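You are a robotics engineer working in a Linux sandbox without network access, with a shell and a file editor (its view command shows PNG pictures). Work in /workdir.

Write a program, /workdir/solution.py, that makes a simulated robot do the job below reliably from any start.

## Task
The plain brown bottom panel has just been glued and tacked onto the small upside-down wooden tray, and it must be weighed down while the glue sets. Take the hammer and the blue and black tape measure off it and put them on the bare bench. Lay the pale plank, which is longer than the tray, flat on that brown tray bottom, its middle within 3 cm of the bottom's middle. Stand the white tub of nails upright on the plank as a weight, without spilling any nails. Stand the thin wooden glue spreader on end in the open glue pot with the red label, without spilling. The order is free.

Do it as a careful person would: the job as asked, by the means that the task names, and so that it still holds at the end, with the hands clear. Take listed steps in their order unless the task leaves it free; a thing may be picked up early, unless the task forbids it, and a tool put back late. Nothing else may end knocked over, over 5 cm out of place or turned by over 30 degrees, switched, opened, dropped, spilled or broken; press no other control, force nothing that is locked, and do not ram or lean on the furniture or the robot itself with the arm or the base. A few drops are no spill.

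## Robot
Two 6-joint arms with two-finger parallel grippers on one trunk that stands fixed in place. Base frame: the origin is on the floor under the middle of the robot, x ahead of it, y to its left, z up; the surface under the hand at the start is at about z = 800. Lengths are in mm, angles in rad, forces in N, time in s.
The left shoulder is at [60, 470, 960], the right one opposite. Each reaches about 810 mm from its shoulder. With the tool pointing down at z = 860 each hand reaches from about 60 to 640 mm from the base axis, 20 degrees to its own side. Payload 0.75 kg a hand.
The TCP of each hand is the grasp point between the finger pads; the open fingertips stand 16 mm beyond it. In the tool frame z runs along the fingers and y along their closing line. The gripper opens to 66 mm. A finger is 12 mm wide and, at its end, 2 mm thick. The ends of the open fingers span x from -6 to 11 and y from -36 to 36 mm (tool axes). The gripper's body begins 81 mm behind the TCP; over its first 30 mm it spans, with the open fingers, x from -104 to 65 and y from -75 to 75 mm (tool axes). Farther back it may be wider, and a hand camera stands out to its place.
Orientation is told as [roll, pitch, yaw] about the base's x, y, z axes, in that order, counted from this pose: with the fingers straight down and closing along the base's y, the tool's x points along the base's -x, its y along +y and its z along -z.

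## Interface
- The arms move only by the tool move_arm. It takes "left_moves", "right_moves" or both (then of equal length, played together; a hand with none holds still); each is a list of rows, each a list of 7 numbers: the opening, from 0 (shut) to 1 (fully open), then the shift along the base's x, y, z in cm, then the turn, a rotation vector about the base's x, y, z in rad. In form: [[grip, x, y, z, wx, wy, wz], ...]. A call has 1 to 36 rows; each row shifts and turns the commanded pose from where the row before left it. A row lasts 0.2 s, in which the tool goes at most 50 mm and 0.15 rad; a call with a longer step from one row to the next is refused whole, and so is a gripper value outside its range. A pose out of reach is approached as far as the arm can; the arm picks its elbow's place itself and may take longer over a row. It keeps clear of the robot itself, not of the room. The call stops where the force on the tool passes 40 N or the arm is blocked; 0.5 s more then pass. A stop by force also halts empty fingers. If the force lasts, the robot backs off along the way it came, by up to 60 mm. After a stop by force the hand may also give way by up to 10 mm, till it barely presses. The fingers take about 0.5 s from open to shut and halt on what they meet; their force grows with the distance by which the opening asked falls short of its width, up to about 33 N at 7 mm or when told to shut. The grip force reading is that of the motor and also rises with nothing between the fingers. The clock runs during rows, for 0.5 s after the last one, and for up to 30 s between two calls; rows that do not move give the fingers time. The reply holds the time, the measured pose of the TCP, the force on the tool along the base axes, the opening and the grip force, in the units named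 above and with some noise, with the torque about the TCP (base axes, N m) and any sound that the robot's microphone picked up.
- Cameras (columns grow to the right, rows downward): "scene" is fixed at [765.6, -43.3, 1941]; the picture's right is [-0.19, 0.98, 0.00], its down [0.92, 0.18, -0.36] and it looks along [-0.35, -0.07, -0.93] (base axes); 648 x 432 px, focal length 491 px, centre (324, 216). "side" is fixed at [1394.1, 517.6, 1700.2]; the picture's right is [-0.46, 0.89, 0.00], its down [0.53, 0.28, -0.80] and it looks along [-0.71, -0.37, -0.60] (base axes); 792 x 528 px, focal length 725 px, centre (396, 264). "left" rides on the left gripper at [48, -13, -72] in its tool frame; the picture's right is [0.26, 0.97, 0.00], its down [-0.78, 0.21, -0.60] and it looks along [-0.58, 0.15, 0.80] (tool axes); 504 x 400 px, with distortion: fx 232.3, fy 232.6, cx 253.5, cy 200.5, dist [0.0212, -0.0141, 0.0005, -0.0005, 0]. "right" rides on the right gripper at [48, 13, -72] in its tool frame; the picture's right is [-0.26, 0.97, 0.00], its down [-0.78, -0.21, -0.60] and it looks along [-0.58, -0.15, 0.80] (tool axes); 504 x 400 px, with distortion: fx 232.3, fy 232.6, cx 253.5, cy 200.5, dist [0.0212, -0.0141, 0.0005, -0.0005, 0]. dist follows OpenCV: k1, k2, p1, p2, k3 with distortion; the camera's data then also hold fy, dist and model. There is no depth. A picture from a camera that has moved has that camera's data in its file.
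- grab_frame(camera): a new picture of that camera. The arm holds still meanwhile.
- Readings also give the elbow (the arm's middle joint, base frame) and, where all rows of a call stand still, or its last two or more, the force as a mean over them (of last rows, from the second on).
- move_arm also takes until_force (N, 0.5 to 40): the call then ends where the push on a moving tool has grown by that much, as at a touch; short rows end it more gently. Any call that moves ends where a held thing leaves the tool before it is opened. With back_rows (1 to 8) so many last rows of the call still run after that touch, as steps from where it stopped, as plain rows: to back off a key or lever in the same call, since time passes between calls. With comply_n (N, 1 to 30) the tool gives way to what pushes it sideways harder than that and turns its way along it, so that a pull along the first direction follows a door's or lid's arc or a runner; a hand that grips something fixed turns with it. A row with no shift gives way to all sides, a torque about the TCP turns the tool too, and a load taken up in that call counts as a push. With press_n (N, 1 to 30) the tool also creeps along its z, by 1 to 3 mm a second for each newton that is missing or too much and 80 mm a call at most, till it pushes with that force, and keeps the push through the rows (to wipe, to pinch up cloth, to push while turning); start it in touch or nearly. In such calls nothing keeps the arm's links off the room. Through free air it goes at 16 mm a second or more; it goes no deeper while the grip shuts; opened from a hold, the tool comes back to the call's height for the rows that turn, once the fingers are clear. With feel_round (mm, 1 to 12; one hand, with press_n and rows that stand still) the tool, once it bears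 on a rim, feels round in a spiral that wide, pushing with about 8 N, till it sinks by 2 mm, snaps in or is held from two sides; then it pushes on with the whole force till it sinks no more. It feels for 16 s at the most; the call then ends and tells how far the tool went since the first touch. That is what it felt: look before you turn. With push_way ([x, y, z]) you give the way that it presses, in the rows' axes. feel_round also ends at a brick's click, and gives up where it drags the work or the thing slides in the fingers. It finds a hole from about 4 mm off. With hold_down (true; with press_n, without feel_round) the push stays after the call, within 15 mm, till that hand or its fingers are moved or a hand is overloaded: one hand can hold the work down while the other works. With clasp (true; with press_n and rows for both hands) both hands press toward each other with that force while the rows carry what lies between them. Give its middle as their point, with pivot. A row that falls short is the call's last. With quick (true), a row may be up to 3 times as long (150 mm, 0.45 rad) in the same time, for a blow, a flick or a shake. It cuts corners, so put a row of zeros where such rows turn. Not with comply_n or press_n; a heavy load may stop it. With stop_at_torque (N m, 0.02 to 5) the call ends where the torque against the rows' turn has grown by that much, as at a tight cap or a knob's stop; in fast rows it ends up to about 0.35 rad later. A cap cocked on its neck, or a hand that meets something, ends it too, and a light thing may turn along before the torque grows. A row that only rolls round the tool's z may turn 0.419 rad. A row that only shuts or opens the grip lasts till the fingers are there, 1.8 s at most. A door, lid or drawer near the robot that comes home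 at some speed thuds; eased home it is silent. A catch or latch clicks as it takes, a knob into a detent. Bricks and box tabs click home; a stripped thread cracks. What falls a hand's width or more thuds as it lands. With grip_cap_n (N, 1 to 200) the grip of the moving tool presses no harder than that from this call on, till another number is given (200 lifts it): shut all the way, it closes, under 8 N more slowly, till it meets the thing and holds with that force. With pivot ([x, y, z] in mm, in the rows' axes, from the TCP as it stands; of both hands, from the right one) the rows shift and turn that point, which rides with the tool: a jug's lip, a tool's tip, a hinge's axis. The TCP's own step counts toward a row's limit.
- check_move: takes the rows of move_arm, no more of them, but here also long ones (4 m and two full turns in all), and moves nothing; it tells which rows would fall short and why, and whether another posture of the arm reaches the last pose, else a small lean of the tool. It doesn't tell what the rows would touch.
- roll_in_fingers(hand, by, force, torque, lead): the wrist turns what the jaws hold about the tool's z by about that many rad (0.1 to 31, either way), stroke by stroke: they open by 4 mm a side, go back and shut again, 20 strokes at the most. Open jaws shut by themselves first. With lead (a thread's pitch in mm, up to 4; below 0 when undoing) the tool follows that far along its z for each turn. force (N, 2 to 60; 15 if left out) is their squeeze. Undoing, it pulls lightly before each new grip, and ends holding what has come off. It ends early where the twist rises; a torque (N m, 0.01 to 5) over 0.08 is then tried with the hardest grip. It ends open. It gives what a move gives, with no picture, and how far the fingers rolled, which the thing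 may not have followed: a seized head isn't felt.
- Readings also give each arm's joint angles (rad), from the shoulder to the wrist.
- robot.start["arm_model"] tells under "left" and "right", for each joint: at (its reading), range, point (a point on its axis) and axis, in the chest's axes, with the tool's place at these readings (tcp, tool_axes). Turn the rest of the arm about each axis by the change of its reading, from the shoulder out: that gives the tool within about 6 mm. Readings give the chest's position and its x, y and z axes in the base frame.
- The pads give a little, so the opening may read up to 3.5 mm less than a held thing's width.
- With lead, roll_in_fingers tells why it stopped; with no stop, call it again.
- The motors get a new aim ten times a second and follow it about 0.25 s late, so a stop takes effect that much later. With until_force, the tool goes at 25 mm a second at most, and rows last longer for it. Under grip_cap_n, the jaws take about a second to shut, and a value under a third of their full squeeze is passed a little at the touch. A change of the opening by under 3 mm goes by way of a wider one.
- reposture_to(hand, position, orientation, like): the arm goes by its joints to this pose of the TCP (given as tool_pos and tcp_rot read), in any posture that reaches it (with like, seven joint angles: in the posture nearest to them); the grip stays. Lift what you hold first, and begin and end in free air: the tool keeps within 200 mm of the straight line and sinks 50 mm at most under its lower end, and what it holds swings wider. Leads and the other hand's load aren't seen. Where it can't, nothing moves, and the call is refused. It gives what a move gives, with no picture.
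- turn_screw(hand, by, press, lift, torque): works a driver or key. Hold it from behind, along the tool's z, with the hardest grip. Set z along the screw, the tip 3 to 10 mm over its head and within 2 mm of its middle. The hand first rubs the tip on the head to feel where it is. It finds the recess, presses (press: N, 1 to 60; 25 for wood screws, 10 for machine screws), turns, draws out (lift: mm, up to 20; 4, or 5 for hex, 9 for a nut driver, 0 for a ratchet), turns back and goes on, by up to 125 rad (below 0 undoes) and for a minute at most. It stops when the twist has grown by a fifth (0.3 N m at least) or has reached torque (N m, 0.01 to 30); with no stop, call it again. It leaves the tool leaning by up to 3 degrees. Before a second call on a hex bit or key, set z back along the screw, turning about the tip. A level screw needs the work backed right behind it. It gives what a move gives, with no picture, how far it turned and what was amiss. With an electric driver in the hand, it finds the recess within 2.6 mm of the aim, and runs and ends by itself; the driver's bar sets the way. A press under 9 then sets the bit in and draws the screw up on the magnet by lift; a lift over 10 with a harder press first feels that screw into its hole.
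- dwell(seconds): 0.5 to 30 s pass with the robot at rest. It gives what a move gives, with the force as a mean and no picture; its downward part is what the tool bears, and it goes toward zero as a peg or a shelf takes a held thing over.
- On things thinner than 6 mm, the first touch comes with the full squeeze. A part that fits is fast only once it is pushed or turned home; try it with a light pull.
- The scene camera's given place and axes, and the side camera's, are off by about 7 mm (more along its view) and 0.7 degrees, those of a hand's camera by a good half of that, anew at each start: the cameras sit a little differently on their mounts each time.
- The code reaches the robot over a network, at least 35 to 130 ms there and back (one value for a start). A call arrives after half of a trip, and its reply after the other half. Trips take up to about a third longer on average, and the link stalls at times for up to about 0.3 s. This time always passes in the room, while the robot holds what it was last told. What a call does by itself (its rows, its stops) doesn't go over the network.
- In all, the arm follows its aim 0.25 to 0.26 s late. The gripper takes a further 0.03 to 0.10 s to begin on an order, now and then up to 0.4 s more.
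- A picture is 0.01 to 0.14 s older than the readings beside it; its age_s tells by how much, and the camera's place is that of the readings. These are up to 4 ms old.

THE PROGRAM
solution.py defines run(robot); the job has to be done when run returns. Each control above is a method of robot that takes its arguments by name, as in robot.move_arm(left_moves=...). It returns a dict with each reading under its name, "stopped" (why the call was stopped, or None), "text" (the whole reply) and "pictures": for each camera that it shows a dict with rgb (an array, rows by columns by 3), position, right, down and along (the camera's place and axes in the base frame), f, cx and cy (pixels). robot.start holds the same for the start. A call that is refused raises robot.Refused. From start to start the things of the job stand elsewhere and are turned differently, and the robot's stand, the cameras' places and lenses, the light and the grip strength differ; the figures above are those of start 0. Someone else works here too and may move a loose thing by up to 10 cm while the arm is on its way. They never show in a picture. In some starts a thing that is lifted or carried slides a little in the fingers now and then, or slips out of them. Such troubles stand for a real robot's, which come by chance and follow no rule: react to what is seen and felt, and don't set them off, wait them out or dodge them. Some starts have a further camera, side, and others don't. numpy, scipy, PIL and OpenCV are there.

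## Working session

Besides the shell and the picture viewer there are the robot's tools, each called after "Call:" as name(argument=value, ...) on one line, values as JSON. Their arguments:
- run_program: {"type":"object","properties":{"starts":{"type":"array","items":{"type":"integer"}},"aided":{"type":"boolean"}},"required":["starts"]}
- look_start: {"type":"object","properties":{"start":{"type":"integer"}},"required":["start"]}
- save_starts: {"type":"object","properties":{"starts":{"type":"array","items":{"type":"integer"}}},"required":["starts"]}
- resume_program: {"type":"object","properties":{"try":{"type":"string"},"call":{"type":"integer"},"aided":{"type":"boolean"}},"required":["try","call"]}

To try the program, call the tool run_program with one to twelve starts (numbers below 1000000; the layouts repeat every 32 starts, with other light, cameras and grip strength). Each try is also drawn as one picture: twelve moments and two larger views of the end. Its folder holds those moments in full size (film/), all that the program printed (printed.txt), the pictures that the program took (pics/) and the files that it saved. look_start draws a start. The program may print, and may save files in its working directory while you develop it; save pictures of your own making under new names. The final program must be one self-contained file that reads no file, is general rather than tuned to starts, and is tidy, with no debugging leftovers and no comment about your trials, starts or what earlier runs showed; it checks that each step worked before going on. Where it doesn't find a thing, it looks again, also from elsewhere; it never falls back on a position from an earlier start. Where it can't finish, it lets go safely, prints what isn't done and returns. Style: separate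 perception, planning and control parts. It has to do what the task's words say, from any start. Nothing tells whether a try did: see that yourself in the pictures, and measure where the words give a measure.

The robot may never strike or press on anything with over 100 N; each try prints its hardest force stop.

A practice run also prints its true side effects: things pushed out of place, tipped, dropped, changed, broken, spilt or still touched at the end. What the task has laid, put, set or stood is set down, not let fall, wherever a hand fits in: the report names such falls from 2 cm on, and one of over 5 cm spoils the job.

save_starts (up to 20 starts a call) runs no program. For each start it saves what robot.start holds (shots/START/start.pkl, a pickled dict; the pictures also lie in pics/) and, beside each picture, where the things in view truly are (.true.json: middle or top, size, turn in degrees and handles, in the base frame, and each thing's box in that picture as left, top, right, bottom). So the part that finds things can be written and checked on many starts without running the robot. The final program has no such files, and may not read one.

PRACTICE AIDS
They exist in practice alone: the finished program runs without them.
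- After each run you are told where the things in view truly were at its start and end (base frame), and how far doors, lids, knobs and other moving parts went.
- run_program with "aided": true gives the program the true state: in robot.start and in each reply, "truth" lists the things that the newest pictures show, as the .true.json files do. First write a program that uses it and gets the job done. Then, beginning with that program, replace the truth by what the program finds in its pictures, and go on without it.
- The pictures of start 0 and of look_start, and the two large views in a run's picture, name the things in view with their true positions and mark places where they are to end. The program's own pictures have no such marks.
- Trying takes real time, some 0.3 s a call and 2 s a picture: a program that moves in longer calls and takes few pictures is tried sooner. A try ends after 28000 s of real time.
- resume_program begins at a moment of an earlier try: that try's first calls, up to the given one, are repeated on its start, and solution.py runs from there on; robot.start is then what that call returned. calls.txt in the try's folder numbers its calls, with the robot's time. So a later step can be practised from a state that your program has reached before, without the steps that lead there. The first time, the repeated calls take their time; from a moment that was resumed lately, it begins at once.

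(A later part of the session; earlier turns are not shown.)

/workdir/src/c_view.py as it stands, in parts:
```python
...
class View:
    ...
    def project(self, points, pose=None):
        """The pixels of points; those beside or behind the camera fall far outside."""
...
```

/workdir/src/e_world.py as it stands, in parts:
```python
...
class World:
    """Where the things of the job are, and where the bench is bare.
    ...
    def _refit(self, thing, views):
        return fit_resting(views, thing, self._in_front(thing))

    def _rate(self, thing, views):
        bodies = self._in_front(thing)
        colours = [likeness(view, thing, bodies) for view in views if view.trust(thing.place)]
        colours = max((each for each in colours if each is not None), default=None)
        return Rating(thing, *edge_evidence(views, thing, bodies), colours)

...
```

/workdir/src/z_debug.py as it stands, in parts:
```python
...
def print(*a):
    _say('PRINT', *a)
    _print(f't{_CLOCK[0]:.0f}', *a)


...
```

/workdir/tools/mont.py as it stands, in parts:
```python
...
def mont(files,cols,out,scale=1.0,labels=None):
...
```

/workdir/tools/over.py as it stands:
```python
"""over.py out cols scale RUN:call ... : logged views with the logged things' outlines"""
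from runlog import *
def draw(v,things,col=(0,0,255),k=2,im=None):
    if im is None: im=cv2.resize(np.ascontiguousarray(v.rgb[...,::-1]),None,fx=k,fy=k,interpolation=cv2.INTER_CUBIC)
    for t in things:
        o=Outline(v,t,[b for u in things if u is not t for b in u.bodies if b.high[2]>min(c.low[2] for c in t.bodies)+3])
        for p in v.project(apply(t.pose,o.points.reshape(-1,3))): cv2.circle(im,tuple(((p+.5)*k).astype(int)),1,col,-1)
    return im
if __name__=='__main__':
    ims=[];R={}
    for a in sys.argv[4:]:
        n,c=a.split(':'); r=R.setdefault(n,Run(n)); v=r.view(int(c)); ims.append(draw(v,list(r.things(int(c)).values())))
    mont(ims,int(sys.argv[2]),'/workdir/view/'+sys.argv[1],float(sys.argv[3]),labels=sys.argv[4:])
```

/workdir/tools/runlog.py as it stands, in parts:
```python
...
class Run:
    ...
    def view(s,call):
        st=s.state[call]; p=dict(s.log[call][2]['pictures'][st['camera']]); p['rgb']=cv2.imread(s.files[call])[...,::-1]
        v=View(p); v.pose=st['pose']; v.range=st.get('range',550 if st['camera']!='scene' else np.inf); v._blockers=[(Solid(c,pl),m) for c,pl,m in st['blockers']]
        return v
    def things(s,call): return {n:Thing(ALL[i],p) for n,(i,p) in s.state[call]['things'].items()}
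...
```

View /workdir/view/a.png

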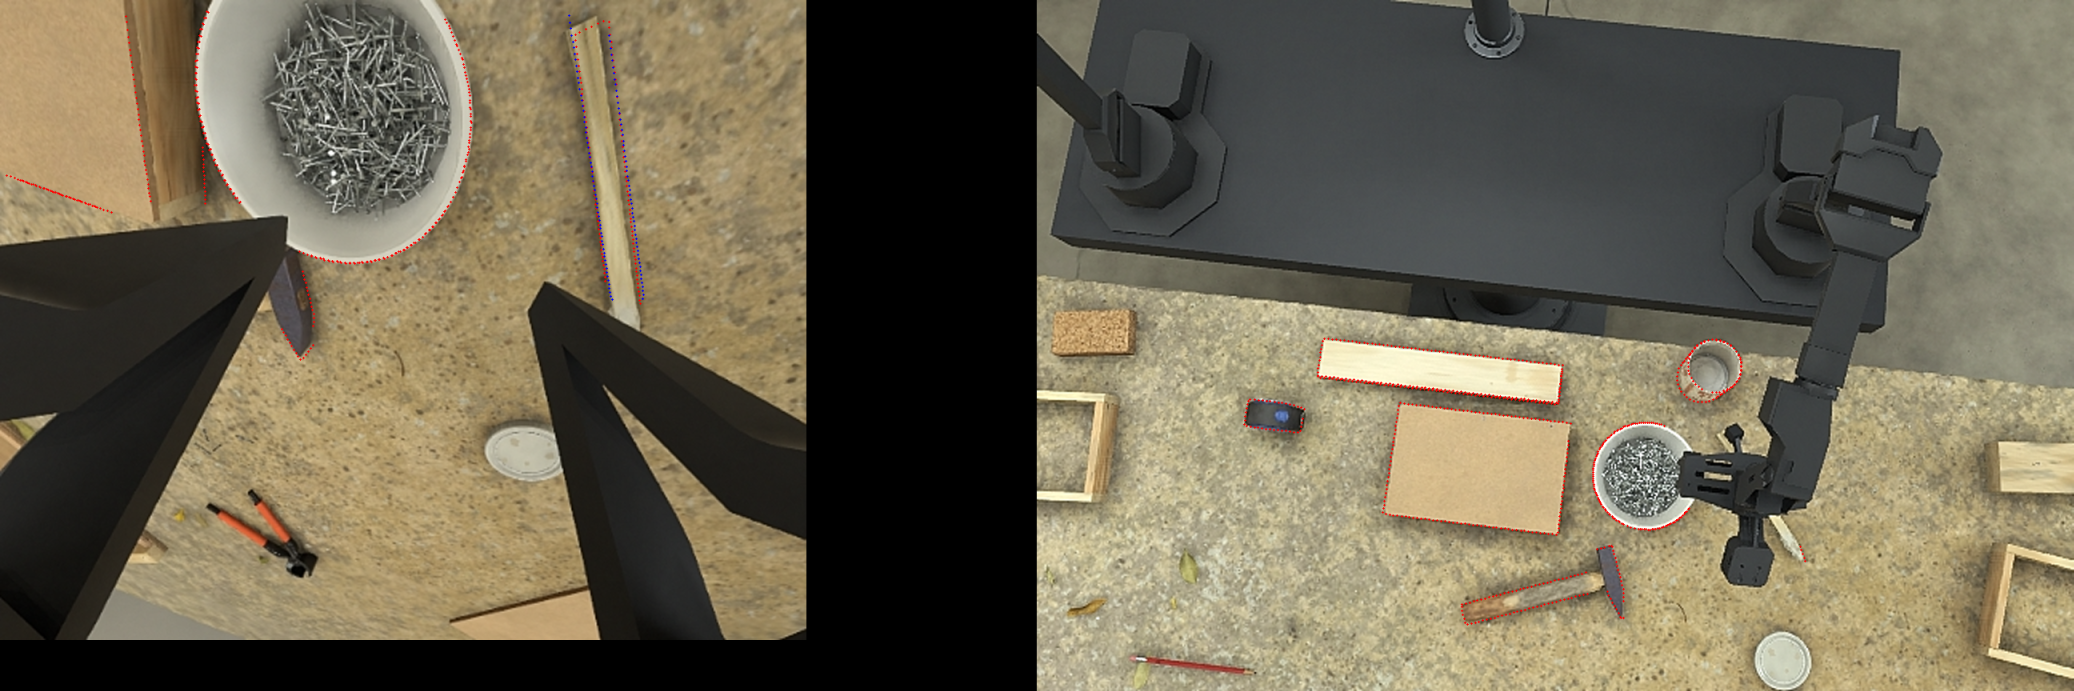

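```bash
cd /workdir/tools && export OMP_NUM_THREADS=1 && grep "find\|track lost" ../runs/020_start92/debug.txt | grep -o "^\[[0-9]* \|'hammer[^']*'" | paste - - | head -14; python3 - <<'E'
from runlog import *
from over import draw
ims=[]
for name,c,bad,good in (('020_start92',59,62,80),('020_start95',87,100,109)):
    r=Run(name); v=r.view(c); B=r.things(bad); G=r.things(good)
    w=World(); w.things=dict(G)
    for nm,t in (('bad',B['hammer']),('good',G['hammer']),('good refit',w._refit(G['hammer'],[v]))):
        k=w._rate(t,[v]); print(name,nm,t.middle,round(k.edges,2),round(k.weight,2),round(k.colours,2),round(k.merit,2))
    p=v.project(G['hammer'].middle[None])[0].astype(int)*6
    crop=lambda im: im[p[1]-300:p[1]+300,p[0]-350:p[0]+350]
    ims+=[crop(draw(v,[],k=6)),crop(draw(v,[B['hammer']],(0,0,255),k=6)),crop(draw(v,[G['hammer']],(255,0,0),k=6))]
mont(ims,3,'/workdir/view/a.png',0.8)
E
```

```text
[6 	[6 
'hammer [ 573. -186.  864.] -91'	[16 
'hammer [ 556. -186.  864.] -91'	[21 
'hammer [ 556. -186.  864.] -91'	[24 
'hammer [ 556. -186.  864.] -91'	[29 
'hammer [ 556. -186.  864.] -91'	[34 
'hammer [ 556. -186.  864.] -91'	[43 
'hammer [ 556. -186.  864.] -91'	[59 
'hammer [ 556. -186.  864.] -91'	[63 
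'hammer [ 571. -186.  864.] -90'	[80 
'hammer [ 571. -186.  864.] -90'	[84 
'hammer [ 571. -186.  864.] -90'	[88 
'hammer [ 571. -187.  864.] -90'	[94 
'hammer [ 571. -187.  864.] -90'	[99 
020_start92 bad [ 555.8 -186.2  863.5] 0.87 0.84 0.93 0.64
020_start92 good [ 570.7 -185.8  863.5] 0.85 0.88 0.95 0.67
020_start92 good refit [ 573.4 -185.6  863.5] 0.81 0.84 0.93 0.59
020_start95 bad [485.1  56.6 863.5] 0.96 0.88 0.93 0.75
020_start95 good [500.   56.4 863.5] 0.91 0.84 0.93 0.68
020_start95 good refit [501.   57.5 863.5] 0.97 0.84 0.93 0.72
```

View /workdir/view/a.png

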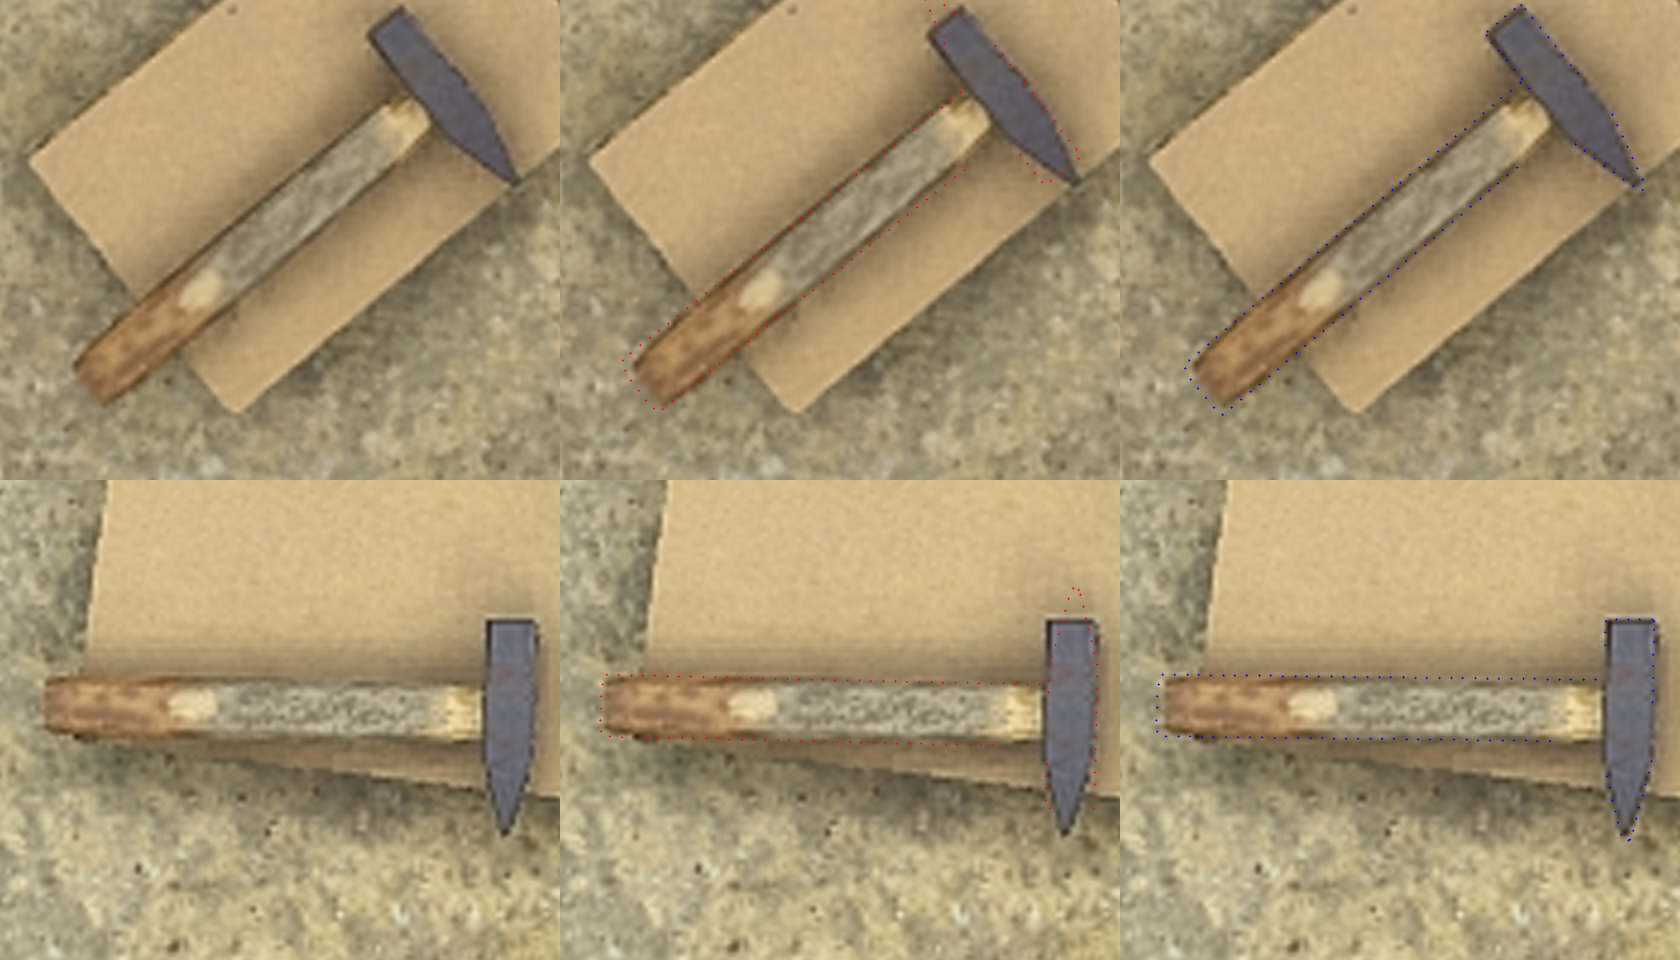

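```bash
cd /workdir/tools && cat det0.py det1.py | head -90; cat track1.py
```

```text
from data import *
from c_view import *
import time
from multiprocessing import Pool
cv2.setNumThreads(1)
SH={'tray':TRAY,'hammer':HAMMERS[0],'tape':TAPE,'plank':PLANK,'tub':TUB,'pot':POT,'spreader':SPREADER}
def true_thing(n,t):
    sh=SH[n]; foot=852 if n in('hammer','tape') else 800
    yaw=np.radians(t['yaw'])+(np.pi if n in('hammer','spreader') else 0); R=about(Z,yaw)
    p=np.array(t['centre'])-R@sh.middle; p[2]=foot
    return Thing(sh,frame(R,p))
def one(s):
    d,th=load(s); v=View(d['pictures']['scene']); out=[]
    dark=cv2.morphologyEx((v.rgb.max(2)<100).astype(np.uint8),cv2.MORPH_OPEN,np.ones((5,5)))
    n_,lab,st,_=cv2.connectedComponentsWithStats(dark); arm=(st[lab,4]>2500)&(lab>0); arm=cv2.dilate(arm.astype(np.uint8),np.ones((9,9))).astype(np.float32)
    T={n:true_thing(n,th[NAMES[n]]) for n in SH if NAMES[n] in th}
    for n in sys.argv[1:]:
        if n not in T: continue
        tt=T[n]; occ=sample(arm,v.project(apply(tt.pose,tt.shape.skin))).mean()
        t0=time.time()
        C=candidates(v,SH[n],tt.place[2],(220,-700),(800,750),6); t1=time.time(); R=[]
        for p in C:
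            t,sup=fit_resting([v],Thing(SH[n],p),[]); lk=likeness(v,t,[])
            e=length(t.place-tt.place); ey=abs(wrapped(heading(t.pose)-heading(tt.pose),SH[n].period)) if SH[n].period else 0
            R.append((e<45 and ey<0.2,sup,lk if lk is not None else -1,t.place-tt.place,np.degrees(ey),t.place))
        out.append((s,n,occ,R,t1-t0,time.time()-t1))
    return out
if __name__=='__main__':
    res=sum(Pool(2).map(one,starts()),[])
    pickle.dump(res,open('/tmp/det.pkl','wb'))
    for n in sys.argv[1:]:
        rr=[r for r in res if r[1]==n and r[2]<0.03]; good=[];bad=[]
        for s,_,occ,R,a,b in rr:
            g=[r for r in R if r[0]]; w=[r for r in R if not r[0]]
            if not g: print(n,s,'MISSED',[(r[3].round(),round(r[4])) for r in R[:2]]); continue
            g=max(g,key=lambda r:r[1]+r[2]/2); good.append((g[1],g[2],g[4],s))
            if w: w=max(w,key=lambda r:r[1]+r[2]/2); bad.append((w[1],w[2],g[1]+g[2]/2-w[1]-w[2]/2,s,*w[5][:2]))
        good=np.array(good);bad=np.array(bad).reshape(-1,6); pc=lambda a:np.percentile(a,[0,5,50,95,100]).round(2)
        print(n,len(rr),'time',np.mean([r[4:] for r in rr],0).round(2),'\n  good sup',pc(good[:,0]),'like',pc(good[:,1]),'yawerr',pc(good[:,2]))
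        if len(bad): print('  bad  sup',pc(bad[:,0]),'like',pc(bad[:,1]),'margin',pc(bad[:,2])); print('  worst',[tuple(float(round(x,2)) for x in b) for b in bad[np.argsort(bad[:,2])[:3]]])
"""scene-only ratings of true and best false guesses over the saved starts"""
from runlog import *
def one(s):
    d,th=load(s); v=View(d['pictures']['scene']); out=[]
    dark=cv2.morphologyEx((v.rgb.max(2)<100).astype(np.uint8),cv2.MORPH_OPEN,np.ones((5,5)))
    n_,lab,st,_=cv2.connectedComponentsWithStats(dark); arm=(st[lab,4]>2500)&(lab>0); arm=cv2.dilate(arm.astype(np.uint8),np.ones((9,9))).astype(np.float32)
    T={SH[n].name:true_thing(n,th[NAMES[n]]) for n in SH if NAMES[n] in th}; w=World()
    for n in SHAPES:
        if n not in T: continue
        tt=T[n]; occ=sample(arm,v.project(apply(tt.pose,tt.shape.skin))).mean()
        R=[w._rate(w._refit(g,[v]),[v]) for g in w._guesses(n,[v],w.REGION) if w._possible(g,12)]
        R=[r for r in R if r.colours is not None and w._possible(r.thing,7)]
        ok=lambda t:t.apart(tt)<45 and abs(t.place[2]-tt.place[2])<5
        good=max((r for r in R if ok(r.thing)),key=lambda r:r.merit,default=None); bad=max((r for r in R if not ok(r.thing) and r.weight>0.3),key=lambda r:r.merit,default=None)
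        w.things[n]=good.thing if good else tt
        f=lambda r:r and (r.edges,r.colours,r.weight,r.surplus,r.merit,*r.thing.place,r.thing.overlaps(tt))
        out.append((s,n,occ,f(good),f(bad)))
    return out
if __name__=='__main__':
    res=sum(Pool(2).map(one,starts()),[]); pc=lambda a:' '.join(f'{100*x:4.0f}' for x in np.percentile(a,[0,5,50,95,100]))
    for n in SHAPES:
        rr=[r for r in res if r[1]==n and r[2]<0.03]; miss=[r[0] for r in rr if not r[3]]; rr=[r for r in rr if r[3]]
        g=np.array([r[3] for r in rr]); wb=[r for r in rr if r[4]]; b=np.array([r[4] for r in wb]).reshape(-1,9)
        print(f'{n} n{len(rr)} missed {miss}\n  true edges {pc(g[:,0])} col {pc(g[:,1])} surplus {pc(g[:,3])}')
        far=b[b[:,8]==0]
        if len(far): print(f'  else edges {pc(far[:,0])} col {pc(far[:,1])} surplus {pc(far[:,3])}')
        print('  worst',[(r[0],round(r[3][4]-r[4][4],2),*map(int,r[4][5:8]),bool(r[4][8])) for r in sorted(wb,key=lambda r:r[3][4]-r[4][4])[:3]])
"""replay track on logged looks with the true places: count false losses and moves"""
from runlog import *
def one(name):
    r=Run(name); TT=true_things(r); out=[]; calls=[s['call'] for s in r.states]
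    first=[s['call'] for s in r.states if s['camera']=='scene'][1]
    for k,c in enumerate(calls):
        if c<first: continue
        st=r.state[c]
        if st['camera']=='scene':
            prev=r.state[calls[k-1]]
            views=[r.view(calls[k-1]),r.view(c)] if prev['camera']!='scene' and calls[k-1]==c-1 else [r.view(c)]
            held=prev.get('load') if len(views)==2 else None
        else:
            if k+1<len(calls) and calls[k+1]==c+1: continue
            views=[r.view(c)]; held=st.get('load')
        est=r.things(c); true,fresh=TT[c]; hn=ALL[held[0]].name if held else None
        w=World(); w.things={n:(t if n==hn or (n in true and t.apart(true[n])<14 and abs(t.place[2]-true[n].place[2])<5) else true.get(n)) for n,t in est.items()}
        w.things={n:t for n,t in w.things.items() if t is not None}
        names=[n for n in w.things if n!=hn and w.things[n].level]
        before=dict(w.things); t0=time.time()
        rat={n:w._rate(before[n],views) for n in names}
        w.track(names,views,names if len(views)==1 and st['camera']=='scene' else ())
        for n in names:
            d=before[n].apart(w.things[n]); e=true[n].apart(w.things[n]) if n in true else -1
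            out.append((name,c,''.join('s' if v.range==np.inf else 'h' for v in views),n,rat[n].edges,rat[n].weight,n in w.lost,d,e,n in fresh,time.time()-t0))
    return out
if __name__=='__main__':
    names=[os.path.basename(x) for p in sys.argv[1:] for x in sorted(glob.glob('/workdir/runs/'+p+'*'))]
    res=sum(Pool(2).map(one,names,1),[]); pickle.dump(res,open('/tmp/track1.pkl','wb'))
    for n in SHAPES:
        for kind in ('s','hs','h'):
            e=[r[4] for r in res if r[3]==n and r[2]==kind and r[5]>0.4]
            if e: print(n,kind,len(e),np.percentile(e,[0,2,10,50]).round(2).tolist(),'lost',sum(r[6] for r in res if r[3]==n and r[2]==kind),'moved',sum(r[7]>12 for r in res if r[3]==n and r[2]==kind))
    for r in res:
        if (r[6] or r[7]>12) and r[2]!='h': print(r[0],r[1],r[2],r[3],f'edges {r[4]:.2f} w {r[5]:.2f}','LOST' if r[6] else '',f'moved {r[7]:.0f} err {r[8]:.0f}',r[9])
    print('time',np.mean([r[10] for r in res]))
```

```bash
cd /workdir && wc -l src/*.py && cat src/a_geom.py src/b_shapes.py
```

```text
  186 src/a_geom.py
  134 src/b_shapes.py
  294 src/c_view.py
  125 src/d_hand_view.py
  210 src/e_world.py
  109 src/f_arm.py
  365 src/g_plan.py
  222 src/h_control.py
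  201 src/i_job.py
  113 src/z_debug.py
 1959 total
"""Weigh down a freshly glued tray bottom, and stand the glue spreader in its pot.

The hammer and the tape measure go from the tray to the bare bench, the plank onto the tray,
the nail tub onto the plank and the spreader into the glue pot.

Perception   finds each thing by its colours and fits its outline. All places are given in the
             frame of the scene camera's picture of the bench; the hand cameras are tied into
             that frame by the bench's own texture, which also shows where a hand truly is.
Planning     chooses the arm, the grasp, the place and clear paths from shape models.
Control      moves the soft arms in closed loop, and checks every grasp and every setting down.
Job          looks at the bench, does the next open step, and looks again.

Lengths are in mm and angles in rad; a pose is a 4 x 4 matrix.
"""
from collections import Counter
from functools import partial
from itertools import islice, product
from typing import Callable, NamedTuple

import cv2
import numpy as np
from scipy import fft
from scipy.ndimage import gaussian_filter
from scipy.optimize import least_squares
from scipy.spatial import ConvexHull
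from scipy.spatial.transform import Rotation

# ======================================================================================
# Geometry
# ======================================================================================

X, Y, Z = np.eye(3)
TOOL_DOWN = np.diag([-1.0, 1.0, -1.0])
BENCH = 800.0
STEP_SCALE = np.array([1, 1, 1, 0.004, 0.004, 0.004])


def turn(vector):
    """Rotation matrices of one or many rotation vectors."""
    vector = np.asarray(vector, float)
    return Rotation.from_rotvec(vector.reshape(-1, 3)).as_matrix().reshape(*vector.shape, 3)


def about(axis, angle):
    return turn(np.multiply.outer(angle, axis))


def frame(rotation=np.eye(3), origin=(0.0, 0.0, 0.0)):
    """One or many poses from rotations and origins."""
    rotation, origin = np.asarray(rotation), np.asarray(origin)
    pose = np.zeros((*np.broadcast_shapes(rotation.shape[:-2], origin.shape[:-1]), 4, 4))
    pose[..., :3, :3], pose[..., :3, 3], pose[..., 3, 3] = rotation, origin, 1
    return pose


def shift(vector):
    return frame(origin=vector)


def raised(poses, height):
    return shift(height * Z) @ poses


def backed(poses, distance):
    return poses @ shift(-distance * Z)


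def drawn_up(poses, distance):
    """Tool poses moved the steepest way up that stays between the finger pads."""
    way = Z - poses[..., :3, 1] * poses[..., 2, 1, None]
    return shift(distance * way / length(way)[..., None]) @ poses


def inverse(pose):
    rotation = np.swapaxes(pose[..., :3, :3], -1, -2)
    return frame(rotation, -(rotation @ pose[..., :3, 3:])[..., 0])


def apply(pose, points):
    """A list of points, carried by one pose or by each of many."""
    return np.asarray(points, float) @ np.swapaxes(pose[..., :3, :3], -1, -2) + pose[..., None, :3, 3]


def difference(start, end):
    """The shift and the turn, in base axes, that lead from one pose to another."""
    rotation = end[..., :3, :3] @ np.swapaxes(start[..., :3, :3], -1, -2)
    vector = Rotation.from_matrix(rotation.reshape(-1, 3, 3)).as_rotvec().reshape(rotation.shape[:-1])
    return np.concatenate([end[..., :3, 3] - start[..., :3, 3], vector], -1)


def moved(pose, step):
    """A pose shifted, and turned about its own origin, in base axes."""
    step = np.asarray(step, float)
    return frame(turn(step[..., 3:]) @ pose[..., :3, :3], pose[..., :3, 3] + step[..., :3])


def blend(start, end, count):
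    """Poses along the straight way from start to end, both included."""
    return moved(start, np.outer(np.linspace(0, 1, count), difference(start, end)))


def heading(pose):
    return np.arctan2(pose[..., 1, 0], pose[..., 0, 0])


def wrapped(angle, period=2 * np.pi):
    return (angle + period / 2) % period - period / 2


def length(vectors):
    return np.linalg.norm(vectors, axis=-1)


def ramp(values, zero, one):
    return np.clip((values - zero) / (one - zero), 0, 1)


def box(x, y, z):
    return np.array(list(product(x, y, z)), float)


def circle(radius, height, count=36):
    angles = np.linspace(0, 2 * np.pi, count, endpoint=False)
    return np.c_[radius * np.cos(angles), radius * np.sin(angles), np.full(count, float(height))]


def rectangle(half_x, half_y, height):
    return np.array([(half_x * i, half_y * j, height) for i, j in ((1, 1), (-1, 1), (-1, -1), (1, -1))], float)


def patch(x, y, height, step=4.0):
    """Points that cover a level rectangle."""
    x, y = (np.linspace(low, high, int(round((high - low) / step)) + 1) for low, high in (x, y))
    return box(x, y, [height])


def band(half_x, half_y, height, width):
    """Points that cover a level strip round a rectangle."""
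    points = patch((-half_x - width, half_x + width), (-half_y - width, half_y + width), height)
    return points[(np.abs(points[:, 0]) >= half_x) | (np.abs(points[:, 1]) >= half_y)]


def ring(inner, outer, height):
    points = patch((-outer, outer), (-outer, outer), height, 3.0)
    radius = length(points[:, :2])
    return points[(radius >= inner) & (radius <= outer)]


class Solid:
    """A convex body."""

    def __init__(self, corners, planes=None):
        self.corners = np.asarray(corners, float)
        self.planes = np.unique(ConvexHull(corners).equations.round(4), axis=0) if planes is None else planes
        self.low, self.high = self.corners.min(0), self.corners.max(0)

    def at(self, pose):
        return Solid(apply(pose, self.corners), self.planes @ inverse(pose))

    def distance(self, points):
        """About how far points lie outside the body; below zero inside it."""
        points = np.asarray(points, float)
        result = length(np.maximum(np.maximum(self.low - points, points - self.high), 0))
        near = result < 40
        faces = (points[near] @ self.planes[:, :3].T + self.planes[:, 3]).max(-1)
        result[near] = np.where(result[near] > 0, np.maximum(faces, result[near]), faces)
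        return result

    def hides(self, points, eye, margin):
        """Whether the body, grown by the margin, stands between each point and the eye."""
        depth = points @ self.planes[:, :3].T + self.planes[:, 3] - margin
        slope = (eye - points) @ self.planes[:, :3].T
        crossing = -depth / np.where(np.abs(slope) < 1e-9, 1e-9, slope)
        enters = np.where(slope < 0, crossing, 0).max(1)
        leaves = np.where(slope >= 0, crossing, 1).min(1)
        return np.maximum(enters, 0) < np.minimum(leaves, 1)

    def skin(self, step):
        """Points spread along the body's edges and over its faces."""
        points = []
        for triangle in self.corners[ConvexHull(self.corners).simplices]:
            count = int(length(triangle - np.roll(triangle, 1, 0)).max() / step * 2) + 1
            weights = [(i, j, count - i - j) for i in range(count + 1) for j in range(count + 1 - i)]
            points.append(np.array(weights) @ triangle / count)
        points = np.concatenate([self.corners, *points])
        return points[np.unique(np.round(points / step), axis=0, return_index=True)[1]]
from a_geom import *


# ======================================================================================
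# Models of the things and of the gripper
# ======================================================================================

class Shape:
    """A kind of thing as it rests. Its origin lies in its foot, x runs along it and z up.

    bodies    convex parts
    marks     (look, points, weight): how level parts of it and of its surroundings look
    period    the turn about z after which it looks the same; 0 if it is round
    rims      closed lines that show as edges from above
    labels    marks on its sides
    """

    def __init__(self, name, bodies, marks, period, rims=(), labels=()):
        self.name, self.marks, self.period, self.rims, self.labels = name, marks, period, rims, labels
        self.bodies = [Solid(corners) for corners in bodies]
        self.corners = np.concatenate(bodies)
        self.skin = np.concatenate([body.skin(16) for body in self.bodies])
        self.middle = (self.corners.min(0) + self.corners.max(0)) / 2
        self.height = self.corners[:, 2].max()
        self.radius = length(self.corners[:, :2]).max()


class Thing:
    """A shape in a pose."""

    def __init__(self, shape, pose):
        self.shape, self.pose = shape, pose
        self.name = shape.name
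        self.place = pose[:3, 3]
        self.bodies = [body.at(pose) for body in shape.bodies]
        self.middle = apply(pose, [shape.middle])[0]
        self.top = max(body.high[2] for body in self.bodies)

    @property
    def skin(self):
        return apply(self.pose, self.shape.skin)

    def apart(self, other):
        """How far the thing is from where another one of its kind is, turning counted in."""
        turned = wrapped(heading(other.pose) - heading(self.pose), self.shape.period) if self.shape.period else 0
        return length(other.middle - self.middle) + abs(turned) * length(self.shape.corners - self.shape.middle).max() / 2

    def overlaps(self, other):
        return self.covers(other.skin, 3).any()

    def covers(self, points, margin=0.0):
        """Whether points lie over or under the thing's bounding rectangle."""
        local = apply(inverse(self.pose), points)[..., :2]
        corners = self.shape.corners[:, :2]
        return ((local > corners.min(0) - margin) & (local < corners.max(0) + margin)).all(-1)


def extruded(outline, axis, low, high):
    return np.concatenate([np.insert(np.array(outline, float), axis, end, axis=1) for end in (low, high)])


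def hammer_shape(side):
    head = [(-10.5, -40), (10.5, -40), (10.5, 22), (1.5, 56), (-1.5, 56), (-10.5, 22)]
    handle = [(-13.5, 7), (-8, 1), (8, 1), (13.5, 7), (13.5, 16), (8, 22), (-8, 22), (-13.5, 16)]
    mirror = np.array([1, side, 1])
    return Shape('hammer', [extruded(head, 2, 1, 22) * mirror, extruded(handle, 0, 11, 208)], [
        ('steel', patch((-6, 6), (-34, 34), 22) * mirror, 0.7),
        ('steel', patch((20, 200), (-9, 9), 22), -0.6),
        ('steel', patch((-32, -22), (-34, 34), 12), -0.6),
        ('brown', patch((160, 202), (-8, 8), 22), 0.3)], 2 * np.pi)


TAPE_OUTLINE = [(-34, 0), (34, 0)] + [(34 * np.cos(a), 33 + 34 * np.sin(a)) for a in np.linspace(0, np.pi, 11)]
TUB_RIM, TUB_WALL, TUB_SLOPE = 72.0, 67.5, 0.22
POT_FLOOR = 5.0
SPREADER_TIP = np.array([103.5, 0, 4.5])

TRAY = Shape('tray', [box((-118.5, 118.5), (-75.5, 75.5), (0, 52))], [
    ('brown', patch((-112, 112), (-69, 69), 52), 1.2),
    ('brown', band(136, 93, 26, 12), -1.8)], np.pi, [rectangle(118.5, 75.5, 52)])
PLANK = Shape('plank', [box((-171.5, 171.5), (-27, 27), (0, 20))], [
    ('pale', patch((-166, 166), (-21, 21), 20), 1.0),
    ('pale', band(177, 33, 20, 8), -1.0)], np.pi, [rectangle(171.5, 27, 20)])
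HAMMERS = [hammer_shape(1), hammer_shape(-1)]
TAPE = Shape('tape measure', [extruded(TAPE_OUTLINE, 1, -17, 17)], [
    ('black', patch((-28, 28), (-12, 12), 45), 0.9),
    ('blue', patch((-28, 28), (-18, 18), 45), 0.5),
    ('black', band(44, 34, 33, 8), -1.0)], np.pi)
TUB = Shape('nail tub', [np.r_[circle(55, 0), circle(TUB_RIM, 51), circle(TUB_RIM, 54)]], [
    ('grey', ring(0, 68, 54), 0.7),
    ('rough', ring(0, 32, 22), 0.3),
    ('grey', ring(82, 92, 54), -0.8)], 0, [circle(TUB_RIM, 53)])
POT = Shape('glue pot', [np.r_[circle(34.5, 0), circle(35.5, 116)]], [
    ('grey', ring(0, 30, 116), 0.6),
    ('line', circle(34.5, 116, 72), 1.2),
    ('line', ring(39, 44, 116), -0.6),
    ('line', ring(0, 30, 116), -0.6),
    ('rough', ring(0, 18, 116), -0.3)], 0, [circle(35, 116)],
    [('red', np.concatenate([circle(37.5, height) for height in range(20, 100, 8)]), 0.5)])
SPREADER = Shape('glue spreader', [extruded(
    [(-103.5, -7), (58, -8.5), (80, -9), (103.5, -3), (103.5, 3), (80, 9), (58, 8.5), (-103.5, 7)], 2, 1, 8)], [
    ('ridge', patch((-96, 96), (-3, 3), 7, 3), 1.0),
    ('ridge', patch((-96, 96), (11, 17), 4, 3), -0.5),
    ('ridge', patch((-96, 96), (-17, -11), 4, 3), -0.5),
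    ('whiter', patch((66, 96), (-3, 3), 8, 3), 0.7),
    ('whiter', patch((-96, 40), (-3, 3), 8, 3), -0.7),
    ('black', band(104, 8, 0, 10), -1.5),
    ('odd', band(114, 20, 0, 12), -1.2)], 2 * np.pi)
SPREADER_IN_POT = Shape('glue spreader', [np.r_[circle(32, POT.height, 12), circle(72, 210, 12)]], [], 0)
SHAPES = {'tray': [TRAY], 'plank': [PLANK], 'nail tub': [TUB], 'tape measure': [TAPE],
          'hammer': HAMMERS, 'glue pot': [POT], 'glue spreader': [SPREADER]}

FULL_OPENING = 66.0
FINGERTIPS, PADS = np.array([(3.4, 0, 16), (3.4, 0, 10)])
FINGER = Solid(np.r_[box((-1.5, 8.3), (0, 2.1), [16]), box((-20, 19), (5, 25), [-36])])
FINGER_ROOT = Solid(np.r_[box((-20, 19), (5, 25), [-36]), box((-24, 31), (3, 25), (-44, -58)),
                          box((-22, 22), (3, 24), [-81])])
PALM = [Solid(box((-28, 35), (-75, 75), (-105, -81))), Solid(box((-30, 30), (-30, 30), (-200, -105))),
        Solid(box((35, 65), (-28, 28), (-100, -66))), Solid(box((-106, -30), (-24, 24), (-140, -90)))]


def finger_bodies(opening):
    """The two fingers in the tool's frame."""
    sides = [frame(np.diag([1.0, side, 1.0]), side * opening / 2 * Y) for side in (1, -1)]
    return [body.at(side) for side in sides for body in (FINGER, FINGER_ROOT)]


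FINGER_SKIN = np.r_[FINGER.skin(7), FINGER_ROOT.skin(14)]
PALM_SKIN = np.concatenate([body.skin(20) for body in PALM])
FURNITURE = [Solid(box((200, 1700), (-1300, 1300), (700, BENCH))), Solid(box((-200, 203), (-640, 640), (700, 835)))]


def finger_skin(opening):
    return np.concatenate([(FINGER_SKIN + opening / 2 * Y) * (1, side, 1) for side in (1, -1)])
```

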